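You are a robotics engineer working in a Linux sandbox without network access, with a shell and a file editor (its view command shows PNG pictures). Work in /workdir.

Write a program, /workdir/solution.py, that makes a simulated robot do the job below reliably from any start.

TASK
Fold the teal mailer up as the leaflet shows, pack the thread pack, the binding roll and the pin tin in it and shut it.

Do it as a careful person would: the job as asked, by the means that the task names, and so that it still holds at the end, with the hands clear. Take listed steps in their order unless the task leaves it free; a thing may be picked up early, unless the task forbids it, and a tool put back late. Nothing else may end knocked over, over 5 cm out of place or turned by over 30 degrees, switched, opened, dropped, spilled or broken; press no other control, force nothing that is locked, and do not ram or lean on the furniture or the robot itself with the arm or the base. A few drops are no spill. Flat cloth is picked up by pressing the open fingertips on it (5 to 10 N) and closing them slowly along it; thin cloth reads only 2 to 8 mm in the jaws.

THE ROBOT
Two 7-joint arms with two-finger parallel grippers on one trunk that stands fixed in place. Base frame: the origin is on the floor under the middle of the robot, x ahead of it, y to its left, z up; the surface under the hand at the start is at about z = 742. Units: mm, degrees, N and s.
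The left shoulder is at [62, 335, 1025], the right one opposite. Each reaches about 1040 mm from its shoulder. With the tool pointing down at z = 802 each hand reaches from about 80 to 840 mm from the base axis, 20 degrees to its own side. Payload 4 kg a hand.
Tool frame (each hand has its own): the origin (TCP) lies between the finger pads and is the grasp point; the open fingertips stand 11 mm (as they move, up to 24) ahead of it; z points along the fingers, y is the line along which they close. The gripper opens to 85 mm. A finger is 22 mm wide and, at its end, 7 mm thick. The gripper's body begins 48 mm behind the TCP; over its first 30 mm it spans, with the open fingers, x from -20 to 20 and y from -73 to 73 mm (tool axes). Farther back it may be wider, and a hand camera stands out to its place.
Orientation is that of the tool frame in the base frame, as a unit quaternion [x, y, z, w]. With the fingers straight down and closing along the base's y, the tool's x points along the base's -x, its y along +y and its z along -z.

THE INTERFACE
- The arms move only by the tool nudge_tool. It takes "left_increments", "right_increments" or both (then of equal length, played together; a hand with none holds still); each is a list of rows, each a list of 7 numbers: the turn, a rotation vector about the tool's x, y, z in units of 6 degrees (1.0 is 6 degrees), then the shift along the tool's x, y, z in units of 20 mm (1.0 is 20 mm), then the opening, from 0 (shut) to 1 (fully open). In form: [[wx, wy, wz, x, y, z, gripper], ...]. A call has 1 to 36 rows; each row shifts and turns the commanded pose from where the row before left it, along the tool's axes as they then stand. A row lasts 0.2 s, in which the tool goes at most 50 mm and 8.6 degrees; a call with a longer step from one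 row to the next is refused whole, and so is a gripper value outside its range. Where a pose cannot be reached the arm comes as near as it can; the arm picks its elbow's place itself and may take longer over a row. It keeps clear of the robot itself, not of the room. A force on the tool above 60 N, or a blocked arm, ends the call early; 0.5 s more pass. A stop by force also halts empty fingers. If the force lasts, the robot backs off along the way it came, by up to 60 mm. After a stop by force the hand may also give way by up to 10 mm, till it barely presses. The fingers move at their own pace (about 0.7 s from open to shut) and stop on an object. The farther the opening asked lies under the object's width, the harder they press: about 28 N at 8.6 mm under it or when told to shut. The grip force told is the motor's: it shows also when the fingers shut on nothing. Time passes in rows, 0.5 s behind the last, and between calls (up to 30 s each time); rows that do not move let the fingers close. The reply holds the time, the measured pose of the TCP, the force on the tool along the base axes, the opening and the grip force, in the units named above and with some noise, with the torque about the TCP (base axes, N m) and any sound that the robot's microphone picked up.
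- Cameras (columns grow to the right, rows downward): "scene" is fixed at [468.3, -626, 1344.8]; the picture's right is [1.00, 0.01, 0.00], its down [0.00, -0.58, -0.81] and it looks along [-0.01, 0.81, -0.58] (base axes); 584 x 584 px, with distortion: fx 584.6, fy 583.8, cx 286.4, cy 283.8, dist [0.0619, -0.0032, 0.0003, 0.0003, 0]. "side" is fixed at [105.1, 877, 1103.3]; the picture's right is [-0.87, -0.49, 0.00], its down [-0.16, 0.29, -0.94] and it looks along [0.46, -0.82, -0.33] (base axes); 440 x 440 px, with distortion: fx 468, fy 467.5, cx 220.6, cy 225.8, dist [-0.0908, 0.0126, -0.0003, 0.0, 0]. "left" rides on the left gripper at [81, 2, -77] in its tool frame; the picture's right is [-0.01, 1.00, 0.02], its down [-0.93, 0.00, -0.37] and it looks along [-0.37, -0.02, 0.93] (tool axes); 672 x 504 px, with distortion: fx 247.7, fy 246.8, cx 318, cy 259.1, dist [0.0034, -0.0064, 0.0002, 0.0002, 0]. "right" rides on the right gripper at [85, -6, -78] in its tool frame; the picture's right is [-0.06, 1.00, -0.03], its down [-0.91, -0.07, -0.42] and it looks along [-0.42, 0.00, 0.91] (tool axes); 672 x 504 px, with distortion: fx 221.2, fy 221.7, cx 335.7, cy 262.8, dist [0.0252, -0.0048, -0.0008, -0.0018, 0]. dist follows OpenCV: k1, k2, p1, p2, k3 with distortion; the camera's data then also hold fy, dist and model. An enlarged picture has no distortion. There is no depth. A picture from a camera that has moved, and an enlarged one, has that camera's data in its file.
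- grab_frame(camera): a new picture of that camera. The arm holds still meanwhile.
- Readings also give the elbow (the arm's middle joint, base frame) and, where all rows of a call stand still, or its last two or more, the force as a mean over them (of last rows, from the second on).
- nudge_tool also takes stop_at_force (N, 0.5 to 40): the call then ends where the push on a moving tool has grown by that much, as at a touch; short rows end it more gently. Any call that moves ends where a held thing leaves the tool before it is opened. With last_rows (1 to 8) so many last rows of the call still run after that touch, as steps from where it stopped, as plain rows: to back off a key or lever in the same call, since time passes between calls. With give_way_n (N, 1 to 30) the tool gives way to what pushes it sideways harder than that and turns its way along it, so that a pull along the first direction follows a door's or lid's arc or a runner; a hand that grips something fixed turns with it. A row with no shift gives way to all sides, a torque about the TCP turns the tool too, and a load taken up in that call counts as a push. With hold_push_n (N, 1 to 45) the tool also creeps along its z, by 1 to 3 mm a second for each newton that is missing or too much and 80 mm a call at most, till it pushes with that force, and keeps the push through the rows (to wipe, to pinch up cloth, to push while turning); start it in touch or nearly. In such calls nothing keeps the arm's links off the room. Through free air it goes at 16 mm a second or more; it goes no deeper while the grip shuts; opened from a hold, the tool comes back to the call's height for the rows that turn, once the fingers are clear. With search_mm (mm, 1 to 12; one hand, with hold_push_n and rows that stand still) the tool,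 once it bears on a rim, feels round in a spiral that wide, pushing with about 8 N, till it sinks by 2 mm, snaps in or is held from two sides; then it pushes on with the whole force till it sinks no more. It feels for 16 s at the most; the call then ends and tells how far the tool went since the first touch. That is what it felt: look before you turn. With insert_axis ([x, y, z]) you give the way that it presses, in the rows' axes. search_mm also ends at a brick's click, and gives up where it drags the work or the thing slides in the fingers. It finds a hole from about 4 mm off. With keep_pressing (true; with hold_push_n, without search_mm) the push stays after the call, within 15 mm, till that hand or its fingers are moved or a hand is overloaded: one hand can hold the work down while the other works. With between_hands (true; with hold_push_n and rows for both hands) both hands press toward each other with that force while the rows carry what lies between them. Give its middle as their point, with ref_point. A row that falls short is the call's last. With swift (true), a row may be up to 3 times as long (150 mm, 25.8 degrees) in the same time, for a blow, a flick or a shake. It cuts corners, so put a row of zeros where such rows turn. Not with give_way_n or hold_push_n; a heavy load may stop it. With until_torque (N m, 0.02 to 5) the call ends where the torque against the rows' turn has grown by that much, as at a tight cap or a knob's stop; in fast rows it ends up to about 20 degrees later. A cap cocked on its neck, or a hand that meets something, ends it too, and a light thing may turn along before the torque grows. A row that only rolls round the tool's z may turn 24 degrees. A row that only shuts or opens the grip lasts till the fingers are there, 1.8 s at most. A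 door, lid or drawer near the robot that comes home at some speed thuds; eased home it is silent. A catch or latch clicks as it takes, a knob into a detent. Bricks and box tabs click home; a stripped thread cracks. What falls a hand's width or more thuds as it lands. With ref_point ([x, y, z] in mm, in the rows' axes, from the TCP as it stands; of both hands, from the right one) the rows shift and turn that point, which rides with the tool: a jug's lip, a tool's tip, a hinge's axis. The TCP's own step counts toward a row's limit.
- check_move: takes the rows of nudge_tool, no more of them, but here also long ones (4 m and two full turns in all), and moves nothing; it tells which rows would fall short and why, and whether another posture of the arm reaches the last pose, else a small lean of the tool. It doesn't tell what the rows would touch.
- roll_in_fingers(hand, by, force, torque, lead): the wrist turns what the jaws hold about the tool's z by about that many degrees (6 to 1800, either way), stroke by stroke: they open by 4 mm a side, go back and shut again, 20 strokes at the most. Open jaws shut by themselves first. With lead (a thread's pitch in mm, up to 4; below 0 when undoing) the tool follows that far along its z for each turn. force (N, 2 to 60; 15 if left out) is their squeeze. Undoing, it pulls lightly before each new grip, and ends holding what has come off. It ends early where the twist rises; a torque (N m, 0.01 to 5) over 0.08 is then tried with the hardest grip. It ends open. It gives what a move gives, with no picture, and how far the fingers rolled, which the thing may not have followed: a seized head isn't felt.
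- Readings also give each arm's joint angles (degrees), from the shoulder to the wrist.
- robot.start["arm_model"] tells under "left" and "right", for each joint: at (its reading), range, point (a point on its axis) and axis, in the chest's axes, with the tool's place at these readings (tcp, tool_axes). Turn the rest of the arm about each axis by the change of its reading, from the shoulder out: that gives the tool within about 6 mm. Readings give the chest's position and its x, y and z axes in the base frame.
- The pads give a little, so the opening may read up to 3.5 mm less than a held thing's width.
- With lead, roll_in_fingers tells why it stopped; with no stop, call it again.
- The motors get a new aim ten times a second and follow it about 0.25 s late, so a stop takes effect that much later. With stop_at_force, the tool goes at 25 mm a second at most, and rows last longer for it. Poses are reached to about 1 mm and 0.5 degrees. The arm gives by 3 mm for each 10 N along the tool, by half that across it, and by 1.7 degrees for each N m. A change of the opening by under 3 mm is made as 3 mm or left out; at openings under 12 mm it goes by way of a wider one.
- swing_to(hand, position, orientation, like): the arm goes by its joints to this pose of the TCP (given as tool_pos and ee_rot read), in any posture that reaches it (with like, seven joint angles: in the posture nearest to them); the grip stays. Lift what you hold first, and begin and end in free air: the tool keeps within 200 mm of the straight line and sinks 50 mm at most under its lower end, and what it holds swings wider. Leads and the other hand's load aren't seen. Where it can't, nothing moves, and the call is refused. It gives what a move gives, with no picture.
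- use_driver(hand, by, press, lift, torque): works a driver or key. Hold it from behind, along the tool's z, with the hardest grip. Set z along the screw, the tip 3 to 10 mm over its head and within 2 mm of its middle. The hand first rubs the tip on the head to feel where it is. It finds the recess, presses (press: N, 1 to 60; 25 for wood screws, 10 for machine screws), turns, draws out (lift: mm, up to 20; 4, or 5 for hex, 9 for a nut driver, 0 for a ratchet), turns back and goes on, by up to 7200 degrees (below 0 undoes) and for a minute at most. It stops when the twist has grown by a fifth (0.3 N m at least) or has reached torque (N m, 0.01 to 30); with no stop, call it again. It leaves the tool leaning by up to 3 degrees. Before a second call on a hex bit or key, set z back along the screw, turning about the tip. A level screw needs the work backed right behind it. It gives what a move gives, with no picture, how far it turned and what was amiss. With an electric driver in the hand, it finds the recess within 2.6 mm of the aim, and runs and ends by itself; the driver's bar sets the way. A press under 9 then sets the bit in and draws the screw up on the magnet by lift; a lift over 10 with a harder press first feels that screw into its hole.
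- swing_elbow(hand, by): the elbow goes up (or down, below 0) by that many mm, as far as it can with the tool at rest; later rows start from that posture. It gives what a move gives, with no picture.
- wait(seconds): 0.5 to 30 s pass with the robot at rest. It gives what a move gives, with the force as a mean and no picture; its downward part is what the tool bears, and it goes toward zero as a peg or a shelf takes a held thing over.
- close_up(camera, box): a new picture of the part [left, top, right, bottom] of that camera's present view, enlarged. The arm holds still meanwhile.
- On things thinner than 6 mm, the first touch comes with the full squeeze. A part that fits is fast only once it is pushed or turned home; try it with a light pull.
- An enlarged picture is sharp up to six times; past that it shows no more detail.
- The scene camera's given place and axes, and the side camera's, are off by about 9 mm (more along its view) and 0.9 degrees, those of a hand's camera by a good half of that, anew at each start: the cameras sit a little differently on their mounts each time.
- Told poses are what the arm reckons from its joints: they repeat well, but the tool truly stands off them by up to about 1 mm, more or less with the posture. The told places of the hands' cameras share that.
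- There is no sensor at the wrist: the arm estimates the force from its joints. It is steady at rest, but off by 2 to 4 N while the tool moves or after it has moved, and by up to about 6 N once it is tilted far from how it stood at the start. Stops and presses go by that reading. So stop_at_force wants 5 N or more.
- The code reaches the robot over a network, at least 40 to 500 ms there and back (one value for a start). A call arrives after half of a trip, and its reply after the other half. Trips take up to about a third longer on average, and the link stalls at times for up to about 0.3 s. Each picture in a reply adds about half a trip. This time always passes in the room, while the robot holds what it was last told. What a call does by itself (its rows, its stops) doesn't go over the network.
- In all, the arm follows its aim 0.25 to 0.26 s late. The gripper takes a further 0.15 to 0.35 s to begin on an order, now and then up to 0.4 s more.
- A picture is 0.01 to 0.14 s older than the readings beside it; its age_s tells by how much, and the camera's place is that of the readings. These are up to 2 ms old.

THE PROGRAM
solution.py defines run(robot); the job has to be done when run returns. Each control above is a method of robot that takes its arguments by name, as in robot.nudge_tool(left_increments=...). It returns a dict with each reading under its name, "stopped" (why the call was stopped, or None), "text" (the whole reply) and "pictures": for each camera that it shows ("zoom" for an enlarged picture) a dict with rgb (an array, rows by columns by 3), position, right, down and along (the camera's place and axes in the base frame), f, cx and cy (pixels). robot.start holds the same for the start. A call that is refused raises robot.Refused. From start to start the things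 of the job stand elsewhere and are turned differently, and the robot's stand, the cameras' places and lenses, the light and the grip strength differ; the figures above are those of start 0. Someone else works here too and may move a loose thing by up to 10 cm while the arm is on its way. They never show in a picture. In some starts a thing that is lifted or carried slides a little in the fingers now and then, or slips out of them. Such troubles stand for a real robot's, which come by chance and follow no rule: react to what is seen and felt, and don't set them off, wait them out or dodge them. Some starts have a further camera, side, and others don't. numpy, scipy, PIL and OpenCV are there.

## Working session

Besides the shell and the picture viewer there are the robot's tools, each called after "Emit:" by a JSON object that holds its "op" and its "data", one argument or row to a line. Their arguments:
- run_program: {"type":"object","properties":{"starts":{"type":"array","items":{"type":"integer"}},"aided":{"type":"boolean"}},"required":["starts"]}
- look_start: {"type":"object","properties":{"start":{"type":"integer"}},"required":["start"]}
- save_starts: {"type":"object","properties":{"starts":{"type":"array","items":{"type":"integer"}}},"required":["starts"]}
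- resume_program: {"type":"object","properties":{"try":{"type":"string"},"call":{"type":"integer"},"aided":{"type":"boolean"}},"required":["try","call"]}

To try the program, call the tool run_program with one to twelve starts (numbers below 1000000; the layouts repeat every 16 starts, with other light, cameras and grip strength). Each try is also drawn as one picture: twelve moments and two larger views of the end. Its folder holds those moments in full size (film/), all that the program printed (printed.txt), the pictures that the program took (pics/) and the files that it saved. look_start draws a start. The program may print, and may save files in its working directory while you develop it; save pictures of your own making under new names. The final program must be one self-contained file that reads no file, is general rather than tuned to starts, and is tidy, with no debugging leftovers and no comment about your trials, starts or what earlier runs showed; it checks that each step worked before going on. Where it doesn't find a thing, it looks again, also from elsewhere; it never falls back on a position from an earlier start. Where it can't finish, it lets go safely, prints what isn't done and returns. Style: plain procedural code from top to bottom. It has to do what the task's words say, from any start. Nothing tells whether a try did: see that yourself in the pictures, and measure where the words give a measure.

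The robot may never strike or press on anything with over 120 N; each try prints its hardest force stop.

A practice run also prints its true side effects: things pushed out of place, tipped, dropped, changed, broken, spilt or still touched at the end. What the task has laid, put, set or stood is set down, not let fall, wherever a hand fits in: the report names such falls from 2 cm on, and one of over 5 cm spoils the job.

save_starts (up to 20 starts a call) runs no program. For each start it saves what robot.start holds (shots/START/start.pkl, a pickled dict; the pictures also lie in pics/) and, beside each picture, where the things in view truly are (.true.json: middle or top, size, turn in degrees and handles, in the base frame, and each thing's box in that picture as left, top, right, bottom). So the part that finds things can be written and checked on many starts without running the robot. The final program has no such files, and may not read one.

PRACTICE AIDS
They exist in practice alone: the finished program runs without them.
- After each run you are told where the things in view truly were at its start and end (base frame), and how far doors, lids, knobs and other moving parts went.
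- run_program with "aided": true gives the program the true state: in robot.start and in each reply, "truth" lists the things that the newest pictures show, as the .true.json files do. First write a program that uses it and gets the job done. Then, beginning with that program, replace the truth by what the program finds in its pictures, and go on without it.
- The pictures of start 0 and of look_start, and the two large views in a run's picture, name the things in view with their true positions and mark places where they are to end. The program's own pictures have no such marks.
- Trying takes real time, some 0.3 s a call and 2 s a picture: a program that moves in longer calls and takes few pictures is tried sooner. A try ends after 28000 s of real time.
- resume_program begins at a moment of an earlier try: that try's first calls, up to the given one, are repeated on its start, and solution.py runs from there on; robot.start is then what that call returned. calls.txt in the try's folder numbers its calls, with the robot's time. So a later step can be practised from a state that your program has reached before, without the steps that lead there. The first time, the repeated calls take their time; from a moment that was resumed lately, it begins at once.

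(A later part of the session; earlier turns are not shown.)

```bash
cd /workdir; cat lib.py; cat st.py; cat e1.py; cat mk lg last loc
```

```text
import numpy as np, time, cv2
from scipy.spatial.transform import Rotation as Rot
np.set_printoptions(precision=1,suppress=True,linewidth=200)
A=lambda *a: np.array(a,float)
unit=lambda v: np.asarray(v,float)/np.linalg.norm(v)
class S: pass
import builtins
LOCAL=lambda:type(getattr(S,'r',0)).__name__=='Sim'
def print(*a):
    if LOCAL():return builtins.print(*a)
    with open('log.txt','a') as f: builtins.print(*a,file=f)
def init(robot):
    S.r=robot;S.st={};S.T={};S.age={};upd(robot.start)
    if 'left_tool_pos' not in S.st: upd(robot.wait(seconds=0.5))
    S.cmd={h:meas(h) for h in ('left','right')}
    S.g={h:min(1,max(0,round(S.st[h+'_width']/85,2))) for h in ('left','right')}
def upd(r):
    S.st.update({k:v for k,v in r.items() if k not in('truth','pictures')})
    for k in S.age:S.age[k]+=('clock' in r and not getattr(S,'still',0))
    for t in r.get('truth',[]): S.T[t['name']]=t;S.age[t['name']]=0
    for t in r.get('truth',[]):
        if t['name'].endswith(' ear') and 'axis' in t and hasattr(S,'M'):
            a=S.M.inv().apply(t['axis']);k='front' if 'front' in t['name'] else 'back';n=f'teal mailer {k} wall'
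            if abs(a[2])>0.2 and S.age.get(n,1):
                a*=np.sign(a[2]);S.T[n]={'now':np.degrees(np.arctan2(a[2],a[0]*(1 if k=='back' else -1)))};S.age[n]=1
    return r
def meas(h): return np.array(S.st[h+'_tool_pos'],float),Rot.from_quat(S.st[h+'_ee_rot'])
def frame():
    t=S.T['teal mailer'];S.c=A(*t['centre'][:2],t['foot_top_z'][0])
    ang=[]
    for n,q in S.T.items():
        if 'axis' in q and S.age[n]==0 and abs(q['axis'][2])<0.02 and 'wall' in n: ang.append((np.degrees(np.arctan2(q['axis'][1],q['axis'][0]))-t['yaw']+45)%90-45)
    S.yaw=t['yaw']+90+(np.mean(ang) if ang else 0)
    S.M=Rot.from_euler('z',S.yaw,degrees=True)
    if hasattr(S,'z0'): S.c[2]=S.z0
def ori(z,x):
    z=unit(z);x=unit(A(*x)-z*(z@x));return Rot.from_matrix(np.c_[x,np.cross(z,x),z])
def lean(du,dv,spin=0):
    "hand leans toward +u by du, +v by dv degrees; spin about own axis (0: camera toward -u)"
    b=unit([np.tan(np.radians(du)),np.tan(np.radians(dv)),1]);ax=np.cross([0,0,1],b);n=np.linalg.norm(ax)
    T=Rot.from_rotvec(ax/n*np.arcsin(n)) if n>1e-9 else Rot.identity()
    return T*Rot.from_euler('z',spin,degrees=True)*Rot.from_quat([0,1,0,0])
def ahead(g): return np.sqrt(57.5**2-(37-42.5*(1-g))**2)-33
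def tip(p,R,g=0,off=(0,0,0)):
    "mailer frame pose of finger tip (+tool offset) -> base TCP waypoint"
    Rb=S.M*R;return (S.c+S.M.apply(p)-Rb.apply(A(0,0,ahead(g))+off),Rb,g)
def loc(h):
    p,R=meas(h);return S.M.inv().apply(p+R.apply([0,0,ahead(S.st[h+'_width']/85)])-S.c)
def go(**kw):
    "free-air move that corrects a shifted command"
    for i in range(3):
        r=play(quiet=i==0,**kw);bad={}
        for h in('left','right'):
            if h in kw:
                p,R,g=kw[h][-1];q,Q=meas(h)
                if np.linalg.norm(p-q)>2 or np.degrees((R.inv()*Q).magnitude())>1:bad[h]=[kw[h][-1]];S.cmd[h]=(q,Q);print('   resync',h,q-p)
        if not bad:break
        kw=bad
    return r
def play(step=35,rstep=8,rel='cmd',quiet=False,**kw):
    paths={h:kw.pop(h) for h in('left','right') if h in kw}
    S.moved=list(paths)
    rows={h:[] for h in paths};ends={h:[] for h in paths}
    cur={h:(S.cmd[h] if rel=='cmd' else meas(h))+(S.g[h],) for h in paths}
    for i in range(len(next(iter(paths.values())))):
        n=1
        for h in paths:
            p,R,g=paths[h][i];p0,R0,_=cur[h]
            n=max(n,np.linalg.norm(p-p0)/step,np.degrees((R0.inv()*R).magnitude())/rstep)
        n=int(np.ceil(n))
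        for h in paths:
            p,R,g=paths[h][i];p0,R0,g0=cur[h];rv=(R0.inv()*R).as_rotvec();Rc=R0
            for k in range(n):
                rows[h].append([float(x) for x in list(np.degrees(rv)/n/6)+list(Rc.inv().apply((p-p0)/n)/20)+[g0+(g-g0)*(k+1)/n]])
                Rc=Rc*Rot.from_rotvec(rv/n);ends[h].append((p0+(p-p0)*(k+1)/n,Rc))
            cur[h]=(p,R,g)
    N=len(rows[h])
    for a in range(0,N,36):
        r=upd(S.r.nudge_tool(**{h+'_increments':rows[h][a:a+36] for h in rows},**kw))
        for h in rows:
            S.cmd[h]=ends[h][min(N,a+36)-1];S.g[h]=rows[h][min(N,a+36)-1][6]
        extra=[l for l in r['text'].split('\n') if not l.startswith(('clock','left_','right_','chest','stops so far','left joints','right joints'))]
        if extra: print('   !',[e[:50] if 'as was asked' in e else e[:130] for e in extra])
        if r['stopped'] or 'out of reach' in r['text']:
            for h in rows:S.cmd[h]=meas(h)
            break
        for h in rows:
            e=meas(h)[0]-S.cmd[h][0];ea=np.degrees((meas(h)[1].inv()*S.cmd[h][1]).magnitude())
            if not quiet and(np.linalg.norm(e)>4+np.linalg.norm(S.st[h+'_contact_force'])*0.6 or ea>2): print('   off',h,e,round(ea,1),S.st[h+'_joint angles'])
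    return r
SH={'front wall':'F','back wall':'B','left front ear':'lfe','right front ear':'rfe','left back ear':'lbe','right back ear':'rbe','left outer wall':'lo','left wall top':'lt','left inner wall':'li','right outer wall':'ro','right wall top':'rt','right inner wall':'ri','lid':'lid','left lid wing':'lw','right lid wing':'rw','tuck flap':'tk'}
def rep(tag='',full=False):
    if full:
        S.still=1;upd(S.r.wait(seconds=0.5));S.still=0
    if not hasattr(S,'shown'):S.shown={}
    now={k:S.T['teal mailer '+n]['now'] for n,k in SH.items() if 'teal mailer '+n in S.T}
    t=S.T.get('teal mailer',{});now.update(x=t['centre'][0],y=t['centre'][1],yaw=t['yaw'],tilt=t.get('tilt',0))
    ch={k:v for k,v in now.items() if abs(v-S.shown.get(k,0))>1.4};S.shown.update(ch)
    i=lambda v:','.join(f'{x:.0f}' for x in v+0.01)
    print(tag,f"t{S.st['clock']:.0f}",' '.join(f"{h[0]}[{i(loc(h))}] f[{i(S.M.inv().apply(S.st[h+'_contact_force']))}] w{S.st[h+'_width']:.0f}" for h in getattr(S,'moved',('left','right'))),'|',*[f'{k}={v:.0f}' for k,v in ch.items()])
def pic(c): return upd(S.r.grab_frame(camera=c))['pictures'][c]
def project(p,X):
    d=np.asarray(X,float)-p['position']
    z=d@p['along'];x=d@p['right']/z;y=d@p['down']/z
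    if 'dist' in p:
        k1,k2,p1,p2,k3=p['dist'];r=x*x+y*y;s=1+k1*r+k2*r*r+k3*r**3
        x,y=x*s+2*p1*x*y+p2*(r+2*x*x),y*s+p1*(r+2*y*y)+2*p2*x*y
    return np.stack([p['cx']+p['f']*x,p['cy']+p.get('fy',p['f'])*y],-1)
def zoom(c='scene',r=200):
    if LOCAL():return S.r.snap()
    if not hasattr(S,'cams'):S.cams=dict(S.r.start.get('pictures',{}))
    if c not in S.cams:
        try:S.cams[c]=pic(c)
        except S.r.Refused:return zoom('scene',r)
    p=S.cams[c];X=S.c+[0,0,70];x,y=project(p,X);k=r*p['f']/np.linalg.norm(X-p['position']);H,W=p['rgb'].shape[:2]
    upd(S.r.close_up(camera=c,box=[int(max(0,x-k)),int(max(0,y-k)),int(min(W,x+k)),int(min(H,y+k))]))
cs=lambda a:np.cos(np.radians(a));sn=lambda a:np.sin(np.radians(a))

def swing(h,wp,like=None):
    kw={} if like is None else {'like':[float(x) for x in like]}
    r=upd(S.r.swing_to(hand=h,position=[float(x) for x in wp[0]],orientation=[float(x) for x in wp[1].as_quat()],**kw));S.cmd[h]=wp[:2]
    print('swing',h,meas(h)[0]-wp[0],S.st[h+'_joint angles'],r['stopped'])
def shift(h,d,g=None): return (S.cmd[h][0]+S.M.apply(d),S.cmd[h][1],S.g[h] if g is None else g)
def ang(k):
    n=[a for a,b in SH.items() if b==k][0];return S.T.get('teal mailer '+n,{}).get('now',0)
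OTHER={'left':'right','right':'left'};SG={'left':1,'right':-1}
U=A(1,0,0);V=A(0,1,0);Z=A(0,0,1)
def support(R,n,hx=11,hy=7):
    t=R.inv().apply(n);return abs(t[0])*hx+abs(t[1])*hy
def hold(h,p,R,g=1,press=15,via=120):
    p=A(p[0],p[1],2.7+support(R,Z))
    z=R.apply([0,0,1]);lat=A(z[0],z[1],0)*-z[2]*(0 if LOCAL() else 0.45)
    play(**{h:[tip(p+[0,0,via],R,g),tip(p+[0,0,10],R,g)]})
    play(**{h:[tip(p,R,g),tip(p+press*(lat-Z),R,g)]},step=5);rep('hold')
def unhold(h,up=120):
    play(**{h:[(meas(h)[0],S.cmd[h][1],S.g[h]),(meas(h)[0]+[0,0,8],S.cmd[h][1],S.g[h]),(meas(h)[0]+[0,0,up],S.cmd[h][1],S.g[h])]})
def pad(p,R,out,g=1): return tip(p,R,g,A(0,42.5*g,0)*np.sign(R.apply([0,1,0])@out))
def padder(hinge,out,spin,g=0.6,ln=6):
    R=lean(ln*out[0],ln*out[1],spin);return lambda r,z:pad(hinge+out*r+[0,0,z],R,out,g)
def lift_edge(h,P,L,to=45,push=14,down=6):
    play(**{h:[P(L+8,80),P(L+8,15)]})
    aa=[0,4,8,12,16,22,30]+list(np.linspace(30,to,int(np.ceil((to-30)/10))+1)[1:])
    play(**{h:[P(L+8,4),P(L+7,-down),P(L+1,-down),P(L-push/2,-down),P(L-push,-down),P(L-push,-down)]+[P(L*cs(a)-np.interp(a,[20,60],[push,6]),L*sn(a)-np.interp(a,[0,45],[0,4])) for a in aa]});rep('lifted')
def arc(P,L,a,s=14):
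    if a<90:return P(L*cs(a)+1.35*sn(a),1.35+L*sn(a)-s)
    return P((L-s)*cs(a)+1.35*sn(a),1.35+(L-s)*sn(a)-1.35*cs(a))
def stA():
    swing('right',tip(A(-60,-120,200),lean(0,0,-90),1),[30,30,0,90,0,60,0])
    swing('left',tip(A(40,100,200),lean(25,0,180),1),[20,40,0,70,0,70,0])
def stB():
    hold('left',(14,-25),lean(32,0,180),press=16);frame()
    P=padder(A(-59,-25,0),-U,-90);lift_edge('right',P,59.5,62)
    play(right=[P(36,47),P(52,32),P(64,12)]);rep('',1);frame()
    P=padder(A(-59,-25,0),-U,-90,0.3)
    play(right=[P(64,4)]+[arc(P,59.5,a,np.interp(a,[15,60,90],[15,10,13])) for a in range(15,96,10)]);rep('up')
    play(right=[arc(P,59.5,a) for a in (85,70,55,40)]);rep('',1)
    unhold('left',15);frame();hold('left',(115,-25),lean(15,0,180),via=15,press=12);frame()
    P=padder(A(-59,-25,0),-U,-90,0.4)
    play(right=[arc(P,59.5,a) for a in np.linspace(45,168,13)]);rep('peak')
    play(right=[arc(P,59.5,a) for a in np.linspace(160,65,7)]+[P(25,90)]);rep('rest',1)
def rolled(wp,v,a):
    "base waypoint rolled about the mailer's line (v,z=0)"
    Q=Rot.from_rotvec(S.M.apply(U)*np.radians(a));o=S.c+S.M.apply([0,v,0])
    return (o+Q.apply(wp[0]-o),Q*wp[1],wp[2])
def jaw(a,v,n=0,s=118,g=0.6,ln=58):
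    N=A(-sn(a),0,cs(a));z=-A(0,sn(ln),cs(ln));R=ori(z,np.cross(N,z))
    return pad(A(59+s*cs(a),v,s*sn(a))+n*N,R,-N,g)
def stC():
    unhold('left',60);frame()
    R=lean(-8,0,-90);G=lambda s,g:tip(A(-59-s*sn(8),-40,1.35+s*cs(8)),R,g)
    play(left=[tip(A(174,150,90),lean(10,30,180),0.6),jaw(0,160,40),jaw(0,152,9)],right=[G(90,0.5),G(33,0.5),G(33,0)]);rep('grip',1)
    play(right=[rolled(G(33,0),-160,a) for a in (2,5,8.5)]);rep('rolled',1);zoom('side',300)
    play(left=[jaw(0,135,9),jaw(0,112,9)]);rep('under',1)
    play(right=[rolled(G(33,0),-160,a) for a in (5,3)]+[rolled(G(33,0.5),-160,3)]*2+[G(110,0.5)]);rep('down',1)
    play(right=[tip(A(-12,-20,125),lean(-15,0,0),1)])
def stD():
    hold('right',(-12,-20),lean(-15,0,0),press=12,via=80);rep('',1);frame()
    J=lambda a:jaw(a,np.interp(a,[0,60],[112,114]),np.interp(a,[0,30],[9,0]))
    play(left=[J(a) for a in range(10,101,10)]);rep("up",1);zoom('side',300)
    play(left=[J(a) for a in range(85,24,-10)]);rep('rest',1)
    unhold('right',100);play(right=[tip(A(-20,-190,110),lean(0,-35,-90),1)]);frame();hold('right',(0,-195),lean(0,-35,-90),press=15,via=60);frame()
    play(left=[J(a) for a in range(35,136,10)]);rep('over',1);zoom('side',300)
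    play(left=[J(a) for a in range(125,50,-10)]+[jaw(55,180)]);rep('rest',1)
def stE(peak=166):
    R=lean(15,15,180);P=lambda r,z,v=40:tip(A(59+r+11,v,z),R,0)
    play(left=[P(130,90,200),P(140,46,40)]);rep('',1);frame()
    play(left=[P(70,46),P(45,46),P(25,46)]+[arc(P,59,a,13) for a in np.linspace(80,peak,9)]);rep('peak',1);zoom('side',300)
    play(left=[arc(P,59,a,13) for a in np.linspace(peak,90,6)]+[P(30,46),P(60,46),P(90,46),tip(A(150,220,100),R,0)]);rep('rest',1)
def ear(h,e,peak=148,r=44,z=14):
    s=SG[h];R=lean(-5*e,s*48,0)
    def W(a,dz=0):
        d=A(-e*sn(a),s*cs(a),0);n=A(-e*cs(a),-s*sn(a),0)
        return tip(A(e*59,s*94.6,z+dz)+d*r-n*(1.35+support(R,n)),R,0)
    far=lambda zz:tip(A(e*125,s*165,zz),R,0)
    play(**{h:[far(100),far(z+10),W(-42)]});rep('ear0')
    play(**{h:[W(a) for a in np.linspace(-15,peak,13)]});rep('peak',1)
    play(**{h:[W(a) for a in np.linspace(peak,60,7)]+[tip(A(e*10,s*160,60),R,0),tip(A(e*10,s*185,100),R,0)]});rep('rest',1)
def stG():
    play(left=[tip(A(150,220,100),lean(0,30,-90),0),tip(A(120,200,100),lean(0,48,0),0)]);frame();ear('left',1);ear('left',-1)
def stH():
    hold('left',(0,192),lean(0,15,-90),via=80,press=14);unhold('right',100);play(right=[tip(A(0,-200,100),lean(0,-48,0),0)]);frame();ear('right',1);ear('right',-1);unhold('left',100)
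def inner(h):
    s=SG[h];return lambda v,z,ln,w=0:pad(A(-3,s*v,z),lean(0,s*ln,0),A(0,-s,0),w/85)
def flap_arc(h,aa): return [inner(h)(98+(110-a/9)*cs(a)+8*sn(a),(110-a/9)*sn(a),np.interp(a,[50,90],[48,12])) for a in aa]
def front_grip(h): return lambda s,g:tip(A(-59,25 if h=='left' else -50,1.35+s),lean(0,0,-90),g)
def side_up(h):
    s=SG[h];o=OTHER[h];I=inner(h);frame();G=front_grip(o)
    go(**{o:[G(100,0.7)],h:[I(240,90,48)]})
    play(**{o:[G(35,0.7),G(35,0),G(35,0)]});rep('grip',1);frame()
    play(**{h:[I(240,40,48),I(235,8,48)],o:[rolled(G(35,0),-s*160,s*a) for a in(2,6)]});rep('rolled',1)
    play(**{h:[I(220,8,48),I(207,8,48)]})
    play(**{o:[rolled(G(35,0),-s*160,s*3),G(36,0)]});rep('down',1)
    play(**{h:flap_arc(h,range(10,91,10))});rep('up',1)
def side_over(h):
    I=inner(h)
    play(**{h:[I(95,97,8,10),I(82,89,4,25),I(72,78,0,44),I(66,68,0,44)]});rep('over',1)
def side_in(h):
    I=inner(h)
    play(**{h:[I(66,z,0,44) for z in(55,45,35)]+[I(66,25,0,38),I(67,16,0,34)]});rep('in',1)
    W=[I(100-w,z,ln,w) for w,z,ln in((30,13,0),(27,12,0),(24,12,1),(21,12,2),(18,12,4),(15,12.5,4),(15,12.5,4))]
    play(**{h:W});rep(15,1)
    for i in range(2):
        if not play(**{h:[I(89.5,14,0,10.5)]*2})['stopped']:break
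    rep(10,1)
    play(**{h:[I(93,18,0,10.5),I(94,6,0,10.5)]},step=5);rep('drag',1)
    play(**{h:[I(89.5,8,0,10.5),I(94.5,8,0,0),I(94.5,8,0,0)]});rep('shut',1)
def stI():
    play(left=[tip(A(-59,100,125),lean(0,0,-90),0.7)]);side_up('right')
    I=inner('right');G=front_grip('left')
    play(right=[I(98,99,10)]+flap_arc('right',range(80,29,-10))+[I(215,70,40),I(205,115,20)]);rep('rest',1)
    play(left=[G(35,0.6)]*3+[G(100,0.6),tip(A(0,220,100),lean(0,30,-60),0)])
    play(right=[tip(A(-59,-150,130),lean(0,0,-90),0.7)]);rep('',1)
    side_up('left');side_over('left');G=front_grip('right')
    E=lambda z,w,v=-100:tip(A(1.5,v,z),lean(0.5,-3,-90),w/85)
    play(right=[G(35,0.6)]*3+[G(85,0.6),E(85,85)]);rep('',1)
    play(right=[E(68,85),E(56,85)]);rep('on',1)
    play(right=[E(55,76),E(53,67),E(51,58),E(49,48),E(49,48)]);rep('ears',1);zoom('side',200)
    side_in('left')
def stJ():
    I=inner('right')
    go(right=[shift('right',[0,0,10]),shift('right',[0,0,70]),tip(A(0,-220,120),lean(0,-30,-45),0),I(225,70,48)]);rep('',1);frame()
    play(right=flap_arc('right',range(15,91,15)));rep('up',1);side_over('right');side_in('right')
    play(**{h:[shift(h,[0,0,0],0.4)]*3 for h in SG});rep('open',1)
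    go(**{h:[shift(h,[0,0,100],0.4)] for h in SG});rep('end',1)
def stK():
    for h in SG:
        frame();P=lambda z:tip(A(-3,SG[h]*93,z),lean(0,0,0),0)
        play(**{h:[P(100),P(70)]})
        for z in(57,52):play(**{h:[P(z)]},step=5);rep('seat',1)
        play(**{h:[P(100)]});rep('',1)
def run(robot):
    init(robot);upd(robot.wait(seconds=0.5));frame()
    for f in (stI,stJ,stK):
        print('==',f.__name__);f()
    zoom('side',300)
#!/bin/bash
cat lib.py "$@" > solution.py; python3 -m py_compile solution.py
#!/bin/bash
for d in /workdir/runs/$1; do echo "# $(basename $d)"; find $d -name log.txt | xargs cat | cut -c1-${W:-200} | grep -E "${2:-.}"; done
#!/usr/bin/env python3
# prints last run's output, makes pics/a.jpg of its pictures. usage: last [pattern] [cols] [size]
import sys,glob,os,cv2,numpy as np
d=os.environ.get('D') or sorted(glob.glob('/workdir/runs/*'),key=lambda s:int(os.path.basename(s).split('_')[0]))[-1];print(d)
if not os.environ.get('Q'):[print(open(x).read()[-9000:]) for x in glob.glob(d+'/**/log.txt',recursive=True)]
pat=sys.argv[1] if len(sys.argv)>1 else '';cols=int(sys.argv[2]) if len(sys.argv)>2 else 3;sz=int(sys.argv[3]) if len(sys.argv)>3 else 450
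f=[x for x in sorted(glob.glob(d+f'/pics/*{pat}*.png')) if not os.path.basename(x).startswith('000')]
if os.environ.get('SL'): f=eval('f['+os.environ['SL']+']')
ims=[]
for x in f:
    im=cv2.imread(x);k=sz/max(im.shape[:2]);im=cv2.resize(im,None,fx=k,fy=k,interpolation=cv2.INTER_AREA);im=(255*(im/255)**0.75).astype(np.uint8);cv2.putText(im,os.path.basename(x)[:-4],(3,14),0,0.5,(0,0,255),1);ims.append(im)
if ims:
    H=max(i.shape[0] for i in ims);cols=min(cols,len(ims));out=np.zeros((-(-len(ims)//cols)*H,cols*sz,3),np.uint8)
    for i,im in enumerate(ims):out[i//cols*H:i//cols*H+im.shape[0],i%cols*sz:i%cols*sz+im.shape[1]]=im
    cv2.imwrite('/workdir/pics/a.jpg',out)
#!/usr/bin/env python3
# loc FROM 'code' [SAVEAS]
import sys,pickle,os
from sim import Sim
import sim
exec(open('lib.py').read());exec(open('st.py').read())
os.makedirs('states',exist_ok=True)
r=Sim(state=None if sys.argv[1]=='-' else pickle.load(open('states/'+sys.argv[1],'rb')),**eval('dict('+os.environ.get('P','')+')'))
init(r);frame();S.cmd={h:tuple(v[:2]) for h,v in r.cmd.items()};S.g={h:v[2] for h,v in r.cmd.items()}
def save(n):pickle.dump(r.state(),open('states/'+n,'wb'))
exec(sys.argv[2]);r.save()
```

```bash
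cd /workdir; cat sim.py; cat tr.py cam.py; ls states runs; tail -5 runs/026*/calls.txt
```

```text
"""own rough physics model of mailer + two floating grippers, same API subset as the robot"""
import mujoco,numpy as np,cv2,os,sys,glob
from scipy.spatial.transform import Rotation as Rot
from scipy.spatial import ConvexHull
T=2.7
def rect(a,b,c,d): return [(a,c),(b,c),(b,d),(a,d)]
def panels():
    P={'':(None,None,None,rect(-59,59,-98,98),0)}
    P['front wall']=('',(-59,0),(0,1),rect(-118.5,-59,-95,95),190)
    P['back wall']=('',(59,0),(0,-1),rect(59,118,-95,95),190)
    P['lid']=('back wall',(118,0),(0,-1),rect(118,232.5,-87,87),174)
    arc=[(263.5+22*np.sin(a),61+22*np.cos(a)) for a in np.radians([0,30,60,90])]
    P['tuck flap']=('lid',(232.5,0),(0,-1),[(232.5,-83),(232.5,83)]+arc+[(u,-v) for u,v in arc[::-1]],166)
    for s,n in((1,'left '),(-1,'right ')):
        m=lambda q:[(u,s*v) for u,v in q]
        ear=[(61.5,94.6),(61.5,147),(65,150),(100,150),(114,125),(115.5,94.6)]
        P[n+'front ear']=('front wall',(-88,s*94.6),(s,0),m([(-u,v) for u,v in ear]),54)
        P[n+'back ear']=('back wall',(88,s*94.6),(s,0),m(ear),54)
        P[n+'outer wall']=('',(0,s*98),(s,0),m([(-59,98),(59,98),(60.3,106),(60.3,157),(-60.3,157),(-60.3,106)]),118)
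        P[n+'wall top']=(n+'outer wall',(0,s*157),(s,0),m(rect(-56,56,157,163.8)),112)
        P[n+'inner wall']=(n+'wall top',(0,s*163.8),(s,0),m([(-56,163.8),(56,163.8),(53.5,221),(-53.5,221)]),112)
        P[n+'lid wing']=('lid',(172,s*87),(s,0),m([(120.5,87),(122,95),(128,106),(140,119),(160,133),(185,140),(208,138),(225.5,87)]),105)
    return P
def prism(poly,x0,x1): return [(x,y,z) for y,z in poly for x in(x0,x1)]
def ring(r,z,rx=None): return [((rx or r)*np.cos(a),r*np.sin(a),z) for a in np.radians(np.arange(0,360,22.5))]
def bar(a,b,r): return [(p[0]+r*np.cos(t),p[1]+r*np.sin(t)) for p in(a,b) for t in np.radians(np.arange(0,360,45))]
def box(c,h,ry=0): return (Rot.from_euler('y',ry,degrees=True).apply([(i*h[0],j*h[1],k*h[2]) for i in(-1,1) for j in(-1,1) for k in(-1,1)])+c).tolist()
FIXED={'palm':prism([(-38,-78),(-16,-64),(16,-64),(38,-78),(38,-95),(-38,-95)],-28,28)+ring(38,-125),'wrist':ring(40,-122)+ring(47,-140)+ring(47,-310),
 'cam':box((88,0,-94),(13,13,15),-22),'arm':box((60,0,-108),(24,6,4),-25),'lump':box((-47,0,-122),(11,15,22)),'vis':box((66,0,-156),(20,45,15))}
def finger_parts():  # name:(origin y,z, verts rel. origin) at the open state
    return {'link':((13.2,-77.5),prism(bar((0,0),(37,44),5.5),-19.5,19.5)),
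     'pad':((50.2,-33.5),prism(rect(-7.7,-0.7,7,44.5),-11,11)),
     'fol':((50.2,-33.5),prism([(-1,35),(2.5,35),(6.5,24),(6.5,0),(-1,0)],-8,8)),
     'fol2':((50.2,-33.5),prism(bar((0,0),(18,-6.5),6),-13.5,13.5)),
     'drv':((30.6,-83.5),prism(bar((0,0),(31.5,-3.8),6),-12,12)),
     'cpl':((62.1,-87.3),prism(bar((0,0),(6.1,47.3),5.5),-6,6))}
def hand_meshes(w):
    out=[np.array(v,float) for v in FIXED.values()];F=finger_parts()
    ph=np.arctan2(37,44)-np.arcsin((37-(85-w)/2)/57.5)
    rot=lambda v,a:Rot.from_rotvec([a,0,0]).apply(v)
    J=rot([0,37,44],ph)+[0,13.2,-77.5];D=rot([0,31.5,-3.8],ph)+[0,30.6,-83.5];d=J+[0,18,-6.5]-D
    q=[rot(F['link'][1],ph)+[0,13.2,-77.5],F['pad'][1]+J,F['fol'][1]+J,F['fol2'][1]+J,rot(F['drv'][1],ph)+[0,30.6,-83.5],rot(F['cpl'][1],np.arctan2(6.1,47.3)-np.arctan2(d[1],d[2]))+D]
    return out+q+[x*[1,-1,1] for x in q]
f3=lambda v:' '.join(f'{x/1000:.6f}' for x in np.ravel(v))
class Refused(Exception):pass
class Sim:
    Refused=Refused
    def __init__(s,c=(437,127,734),yaw=0,k=0.13/190,yl=1.0,ratio=0.62,mu=0.35,state=None,items=False):
        s.P=panels();s.yl=yl;s.ratio=ratio;assets=[];s.shots=[]
        def mesh(n,v): assets.append(f'<mesh name="{n}" vertex="{f3(v)}"/>');return n
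        def body(n,org):
            par,piv,ax,poly,L=s.P[n];piv=np.array(piv or(0,0),float);nm=n or 'base'
            x=f'<body name="{nm}" pos="{f3(list(piv-org)+[0])}">' if n else f'<body name="base" pos="{f3([c[0],c[1],c[2]+T/2])}" euler="0 0 {np.radians(yaw)}"><freejoint/>'
            if n:x+=f'<joint name="{n}" axis="{ax[0]} {ax[1]} 0" stiffness="{k*L/0.3}" damping="{k*L*0.02}" armature="4e-5" frictionloss="{k*L*0.13}" solreffriction="0.004 1" solimpfriction=".9999 .9999 .001" range="{RANGE[0]} {RANGE[1] if "top" not in n and "inner" not in n else RANGE[2]}"/>'
            x+=f'<geom name="{nm}" type="mesh" mesh="{mesh(nm,[(u-piv[0],v-piv[1],z) for u,v in poly for z in(-T/2,T/2)])}" density="180" friction="{mu}" contype="1" conaffinity="7" rgba=".1 .55 .55 1"/>'
            return x+''.join(body(m,piv) for m in s.P if s.P[m][0]==n)+'</body>'
        W=body('',np.zeros(2));eq='';act=''
        for h,bit in(('left',2),('right',4)):
            g=lambda n,v,fr=0.6,m=0.02:f'<geom name="{h}_{n}" type="mesh" mesh="{mesh(h+n,v)}" mass="{m}" friction="{fr}" contype="{bit}" conaffinity="{6-bit}" rgba="{".9 .9 .9" if n in("wrist","vis") else ".35 .35 .35" if "pad" not in n else ".7 .4 .3"} 1"/>'
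            W+=f'<body name="{h}" gravcomp="1"><joint type="free" name="{h}"/><inertial pos="0 0 0" mass="2" diaginertia=".02 .02 .02"/>'+''.join(g(n,v) for n,v in FIXED.items())
            F=finger_parts()
            for sg in(1,-1):
                V=lambda n:np.array(F[n][1])*[1,sg,1];t=f'{h}{sg}'
                J=lambda n:f'<joint name="{t}{n}" axis="{sg} 0 0" armature="0.002" damping="0.05"/>'
                W+=f'<body gravcomp="1" pos="{f3([0,sg*13.2,-77.5])}">{J("a")}{g(f"link{sg}",V("link"))}<body gravcomp="1" pos="{f3([0,sg*37,44])}">{J("b")}{g(f"pad{sg}",V("pad"),0.7)}{g(f"fol{sg}",V("fol"))}{g(f"folb{sg}",V("fol2"))}</body></body>'
                W+=f'<body gravcomp="1" pos="{f3([0,sg*30.6,-83.5])}">{J("c")}{g(f"drv{sg}",V("drv"))}<body gravcomp="1" pos="{f3([0,sg*31.5,-3.8])}">{g(f"cpl{sg}",V("cpl"))}</body></body>'
                eq+=f'<joint joint1="{t}b" joint2="{t}a" polycoef="0 -1 0 0 0" solref="0.004 1" solimp=".99 .999 .001"/><joint joint1="{t}c" joint2="{t}a" solref="0.004 1"/>'
            eq+=f'<joint joint1="{h}-1a" joint2="{h}1a" solref="0.004 1" solimp=".99 .999 .001"/>';act+=f'<position name="{h}" joint="{h}1a" kp="150" kv="2" forcerange="-3.2 3.2"/>';W+='</body>'
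        ex=''.join(f'<pair geom1="{a} {b} ear" geom2="{g}" solref="0.004 1" solimp=".99 .995 .001" friction=".35 .35 0 0 0"/>' for a in('left','right') for b in('front','back') for g in('base',a+' outer wall'))
        if items:
            for i,(p,hs) in enumerate((((4,55),(43,21,14)),((4,-55),(31,20,10)),((4,0),(24,24,15)))):
                q=Rot.from_euler('z',yaw,degrees=True).apply([p[0],p[1],T+hs[2]])+c
                W+=f'<body name="item{i}" pos="{f3(q)}" euler="0 0 {np.radians(yaw)}"><freejoint/><geom name="item{i}" type="mesh" mesh="{mesh(f"item{i}",box((0,0,0),hs))}" mass="0.03" friction="0.5" conaffinity="7" rgba=".9 .7 .1 1"/></body>'
        s.m=m=mujoco.MjModel.from_xml_string(f'<mujoco><compiler angle="radian"/><option timestep="0.002" integrator="implicitfast" cone="elliptic" impratio="10"><flag multiccd="enable"/></option><default><geom solref="0.006 1" solimp=".98 .99 .001"/></default><asset>{"".join(assets)}</asset><worldbody><geom name="table" type="box" size="1 1 .05" pos=".4 0 {c[2]/1000-.05}" friction="0.3" conaffinity="7"/>{W}</worldbody><contact>{ex}</contact><equality>{eq}</equality><actuator>{act}</actuator></mujoco>')
        s.d=d=mujoco.MjData(m);s.c=np.array(c,float);s.yaw=yaw
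        s.J=[n for n in s.P if n];s.qa=np.array([m.joint(n).qposadr[0] for n in s.J]);s.locked=set();s.ty=np.array([k*s.P[n][4] for n in s.J]);s.pm=np.zeros(len(s.J));s.ji=[m.joint(n).id for n in s.J]
        s.cmd={'left':[np.array([480,250,1030.]),Rot.from_quat([0,1,0,0]),1],'right':[np.array([480,-200,1030.]),Rot.from_quat([0,1,0,0]),1]}
        s.F={h:np.zeros(3) for h in s.cmd};s.hit={}
        for h in s.cmd:s.put(h)
        if state:
            d.qpos[:len(state['q'])]=state['q'];m.qpos_spring[s.qa]=state['sp'];s.cmd={h:list(v) for h,v in state['cmd'].items()};d.time=state['t'];s.pm=state['pm'];plastic(m.qpos_spring[s.qa],d.qpos[s.qa],s)
            for n in state['lock']:s.lock(n)
        mujoco.mj_forward(m,d);s.start=s.reply()
    def state(s): return dict(q=s.d.qpos.copy(),sp=s.m.qpos_spring[s.qa].copy(),cmd={h:list(v) for h,v in s.cmd.items()},lock=set(s.locked),t=s.d.time,pm=s.pm.copy())
    def lock(s,n):
        s.locked.add(n)
        for p in('outer wall','wall top','inner wall'):
            j=s.m.joint(n+p);s.m.jnt_range[j.id]=np.radians([89,91]);s.m.jnt_solref[j.id]=[.004,1]
    def put(s,h):
        a=s.m.joint(h).qposadr[0];s.d.qpos[a:a+3]=s.cmd[h][0]/1000;s.d.qpos[a+3:a+7]=np.roll(s.cmd[h][1].as_quat(),1)
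    def run(s,new,dt):
        m,d=s.m,s.d;n=int(dt/0.002);e=np.zeros(3);H=[]
        for i,h in enumerate(s.cmd):
            a=s.cmd[h];b=new.get(h,a);t=np.arange(1,n+1)[:,None]/n
            H.append((h,i,m.joint(h).qposadr[0],m.joint(h).dofadr[0],(a[0]+(b[0]-a[0])*t)/1000,np.roll((a[1]*Rot.from_rotvec(t*(a[1].inv()*b[1]).as_rotvec())).as_quat(),1,1).copy(),np.arctan2(37,44)-np.arcsin((37-42.5*(1-(a[2]+(b[2]-a[2])*t[:,0])))/57.5)))
            m.dof_damping[H[-1][3]:H[-1][3]+6]=[110]*3+[1.6]*3
        for k in range(n):
            for h,i,qa,da,p,q,g in H:
                s.F[h]=d.qfrc_applied[da:da+3]=2100*(p[k]-d.qpos[qa:qa+3]);mujoco.mju_subQuat(e,q[k],d.qpos[qa+3:qa+7]);d.qfrc_applied[da+3:da+6]=30*e;d.ctrl[i]=g[k]
            mujoco.mj_step(m,d)
            if k%5==0:
                q=d.qpos[s.qa];m.qpos_spring[s.qa]=plastic(m.qpos_spring[s.qa],q,s)
            if k%25==0:
                for nn in('left ','right '):
                    if nn not in s.locked:
                        b=d.body(nn+'inner wall');sg=1 if nn=='left ' else -1
                        X=(b.xpos+b.xmat.reshape(3,3)@[0,sg*.057,0]-d.body('base').xpos)@d.body('base').xmat.reshape(3,3)*1000
                        if abs(sg*X[1]-91)<2 and X[2]<4:s.lock(nn);s.sound.append('click')
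                f=np.zeros(6)
                for i in range(d.ncon):
                    c=d.contact[i];a,b=m.geom(c.geom1).name,m.geom(c.geom2).name
                    if (a=='table' and '_' not in b) or (('pad' in a)!=('pad' in b) and ('_' in a)!=('_' in b)):continue
                    mujoco.mj_contactForce(m,d,i,f)
                    if f[0]>0.3:s.hit[a,b]=max(s.hit.get((a,b),0),f[0])
        s.cmd.update(new)
    sound=[]
    def reply(s):
        d=s.d;r={'clock':d.time,'stopped':None,'pictures':{}}
        for h in s.cmd:
            b=d.body(h);r[h+'_tool_pos']=list(b.xpos*1000);r[h+'_ee_rot']=list(np.roll(b.xquat,-1));r[h+'_contact_force']=list(-s.F[h]);r[h+'_joint angles']=[0]*7
            r[h+'_width']=85-2*(37-57.5*np.sin(np.arctan2(37,44)-d.joint(h+'1a').qpos[0]))
        b=d.body('base');M=b.xmat.reshape(3,3)
        r['truth']=[dict(name='teal mailer',centre=list(b.xpos*1000),yaw=np.degrees(np.arctan2(M[1,0],M[0,0]))-90,tilt=np.degrees(np.arccos(min(1,M[2,2]))),foot_top_z=[s.c[2]])]+[dict(name='teal mailer '+n,now=np.degrees(d.joint(n).qpos[0])) for n in s.J]
        r['text']='\n'.join(['clock']+s.sound+[f'{a}/{b} {f:.0f}' for (a,b),f in s.hit.items()]);s.hit={};s.sound=[]
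        return r
    def nudge_tool(s,**kw):
        rows={h:kw[h+'_increments'] for h in s.cmd if h+'_increments' in kw}
        for i in range(len(next(iter(rows.values())))):
            s.run({h:[s.cmd[h][0]+s.cmd[h][1].apply(np.array(r[i][3:6])*20),s.cmd[h][1]*Rot.from_rotvec(np.radians(np.array(r[i][:3])*6)),r[i][6]] for h,r in rows.items()},0.2)
            if s.every and i%s.every==s.every-1:s.snap()
        s.run({},0.5);return s.reply()
    every=0
    def wait(s,seconds): s.run({},min(seconds,0.5));return s.reply()
    def swing_to(s,hand,position,orientation,like=None):
        s.cmd[hand][:2]=[np.array(position),Rot.from_quat(orientation)];s.put(hand);return s.wait(0.2)
    view=(200,30)
    def snap(s,view=None,sz=400,span=420):
        az,el=np.radians(view or s.view);az+=np.radians(s.yaw);e=np.array([np.cos(az)*np.cos(el),np.sin(az)*np.cos(el),np.sin(el)]);r=np.array([-np.sin(az),np.cos(az),0]);dn=np.cross(r,e);B=np.c_[r,dn,e]
        im=np.full((sz,sz,3),(170,200,220),np.uint8);Z=np.full((sz,sz),-1e9);m,d=s.m,s.d;yy,xx=np.mgrid[:sz,:sz];ID=np.zeros((sz,sz),int)
        for g in range(1,m.ngeom):
            k=m.geom_dataid[g];v=m.mesh_vert[m.mesh_vertadr[k]:][:m.mesh_vertnum[k]]@d.geom_xmat[g].reshape(3,3).T+d.geom_xpos[g]
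            v=(v*1000-s.c-[0,0,70])@B*sz/span+[sz/2,sz/2,0];hl=ConvexHull(v)
            for t,q in zip(hl.simplices,hl.equations):
                if q[2]<0.02:continue
                a=np.clip(v[t,:2].min(0).astype(int),0,sz);b=np.clip(v[t,:2].max(0).astype(int)+2,0,sz)
                if (b<=a).any():continue
                sl=np.s_[a[1]:b[1],a[0]:b[0]];mk=np.zeros(Z[sl].shape,np.uint8);cv2.fillConvexPoly(mk,np.round((v[t,:2]-a)*16).astype(np.int32),1,shift=4)
                z=np.minimum(-(q[0]*xx[sl]+q[1]*yy[sl]+q[3])/q[2],v[t,2].max());mk=(mk>0)&(z>Z[sl]);Z[sl][mk]=z[mk];ID[sl][mk]=g
                im[sl][mk]=np.clip(m.geom_rgba[g,2::-1]*255*(0.85+0.45*(q[:3]@[.45,-.75,.45])),0,255)
        im[(ID!=np.roll(ID,1,0))|(ID!=np.roll(ID,1,1))]//=2
        cv2.putText(im,f'{d.time:.1f}',(3,14),0,.5,(0,0,255));s.shots.append(im)
    def save(s,cols=4):
        ims=s.shots
        if not ims:return
        cols=min(cols,len(ims));ims=ims+[ims[0]*0]*(-len(ims)%cols);cv2.imwrite('/workdir/pics/a.jpg',np.vstack([np.hstack(ims[i:i+cols]) for i in range(0,len(ims),cols)]))
RANGE=(-0.5,3.1,3.1)
def plastic(rest,q,s):
    s.pm=np.maximum(s.pm,abs(rest));e=np.minimum(np.radians(17)+0.8*s.pm,np.radians(70))*s.yl
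    s.m.jnt_stiffness[s.ji]=s.ty/e
    return np.clip(rest,q-e,q+e/2)
import json,glob,pickle
def truth(i):
    d={}
    for f in glob.glob(f'shots/{i}/pics/*.true.json'):
        for t in json.load(open(f))['things']: d[t['name']]=t
    return d
if __name__=='__main__':
    names=set()
    for i in range(16):
        d=truth(i); names|=set(d)
        s=pickle.load(open(f'shots/{i}/start.pkl','rb'))
        print(i,'L',s['left_tool_pos'],'R',s['right_tool_pos'],s['chest position'])
        for n in ['teal mailer','mailer leaflet','order tray','thread pack','binding roll','pin tin']:
            t=d.get(n)
            if t: print('   ',n,[int(v) for v in t['centre']],[int(v) for v in t['size']],t['yaw'],end=';')
        print()
    print(names)
    for n,t in truth(1).items():
        t.pop('box',0);print(t)
import json,cv2,numpy as np
def load(path):
    p=json.load(open(path[:-4]+'.json'))
    for k in ('position','right','down','along'): p[k]=np.array(p[k],float)
    p['rgb']=cv2.imread(path)[:,:,::-1].copy()
    return p
def project(p,X):
    d=np.asarray(X,float)-p['position']
    z=d@p['along'];x=d@p['right']/z;y=d@p['down']/z
    if 'dist' in p:
        k1,k2,p1,p2,k3=p['dist'];r=x*x+y*y;s=1+k1*r+k2*r*r+k3*r**3
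        x,y=x*s+2*p1*x*y+p2*(r+2*x*x),y*s+p1*(r+2*y*y)+2*p2*x*y
    return np.stack([p['cx']+p['f']*x,p['cy']+p.get('fy',p['f'])*y],-1)
runs:
002_start7
003_start4
004_start9
005_start9
006_start9
007_start9
008_start9
009_start9
010_start9
011_start9
012_start9
013_start25
013_start9
014_start41
014_start9
015_start9
016_start4
016_start9
017_start4
017_start9
018_start4
018_start9
019_start9
020_start9
021_start9
022_start9
023_start9
024_start9
025_start4
026_start4

states:
B
C
D
E
F
H
H2
J
157 288.6 s nudge_tool
158 289.7 s wait
159 290.7 s nudge_tool
160 291.7 s wait
161 291.8 s close_up
```

```bash
cd /workdir; ./lg '026*' | tail -30; ls runs/026*/ runs/026*/pics runs/026*/film
```

```text
on t223 r[3,-100,61] f[2,1,9] w86 | rbe=77
ears t231 r[-1,-99,55] f[-4,2,10] w49 | F=92 B=85 rfe=87 lbe=90 lt=60 li=20 ro=32
in t234 l[-4,84,16] f[-2,-2,4] w34 | lo=89 lt=94 li=60
15 t237 l[-4,90,13] f[-4,-7,4] w18 | lt=78 li=91 ro=30 y=228
10 t240 l[-4,94,14] f[-1,1,2] w10 | lt=69 li=110
   ! ['stopped in row 3 (left hand): the held thing left the tool; the commanded pose is now the measured one']
drag t242 l[-3,95,17] f[-1,-0,1] w10 | y=230
shut t245 l[-3,95,8] f[-3,-0,1] w9 |
== stJ
   resync right [-0.8  2.3  5.8]
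 t251 r[-3,-225,69] f[-1,2,1] w0 |
up t255 r[-3,-106,100] f[0,0,1] w0 | F=89 rfe=89 rbe=89 lt=71 ro=88 rt=4 ri=4
over t258 r[-2,-88,68] f[1,0,3] w44 | ro=90 rt=69 ri=10
in t260 r[-2,-84,16] f[1,2,2] w35 | rt=94 ri=56 y=228
15 t264 r[-3,-92,12] f[0,5,3] w18 | rt=77 ri=93
10 t266 r[-2,-95,13] f[1,1,0] w10 | ri=104
   ! ['stopped in row 4 (right hand): the held thing left the tool; the commanded pose is now the measured one']
drag t269 r[-2,-97,13] f[-0,3,0] w11 |
shut t271 r[-3,-95,8] f[1,-1,0] w9 | rt=80 ri=101
open t274 l[-5,94,9] f[-1,-0,0] w35 r[-3,-95,9] f[1,0,1] w35 | lt=72 li=107 ri=100
end t277 l[-5,94,109] f[-2,0,0] w35 r[-3,-94,109] f[0,0,-1] w35 |
== stK
   ! ['heard: click, click']
seat t280 l[-3,92,62] f[-4,-1,13] w0 | B=87 lt=82 li=98
seat t282 l[-3,92,61] f[-7,-2,26] w0 | lt=92 li=89
 t284 l[-3,93,100] f[-2,1,1] w0 |
   ! ['heard: click, click']
seat t288 r[-3,-92,62] f[0,1,7] w0 | B=89 rt=81 ri=98
seat t290 r[-3,-91,61] f[-2,-1,15] w0 | rt=84 ri=95
 t292 r[-3,-93,100] f[2,2,1] w0 |
runs/026_start4/:
calls.txt
film
film.png
log.txt
pics
printed.txt
solution.py

runs/026_start4/film:
00_168s.png
01_177s.png
02_187s.png
03_199s.png
04_210s.png
05_222s.png
06_233s.png
07_249s.png
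08_263s.png
09_277s.png
10_292s.png
11_292s.png

runs/026_start4/pics:
145_side.json
145_side.png
146_zoom.json
146_zoom.png
197_zoom.json
197_zoom.png
```

View /workdir/runs/026_start4/film.png

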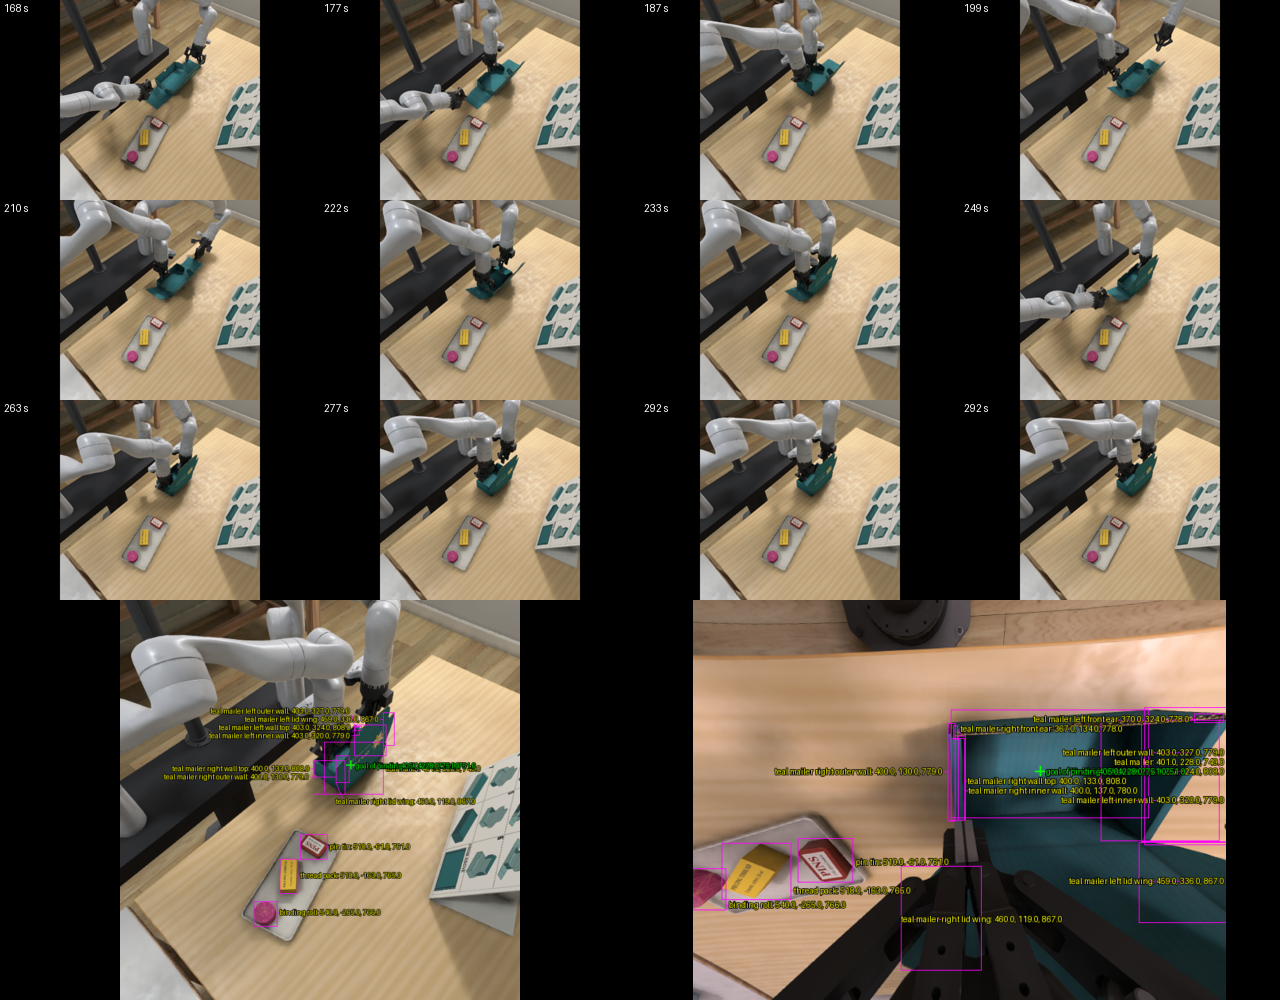

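```bash
cd /workdir; ./loc J 'rep("",1);print(r.locked);r.snap();r.snap((270,10));r.snap((180,80))'
```

```text
 t205 l[-6,95,109] f[0,0,0] w34 r[-3,-94,109] f[0,0,0] w34 | F=91 B=88 lfe=89 rfe=89 lbe=89 rbe=89 lo=89 lt=89 li=89 ro=89 rt=89 ri=89 lid=-2 lw=8 x=437 y=125 yaw=-89
{'right ', 'left '}
```

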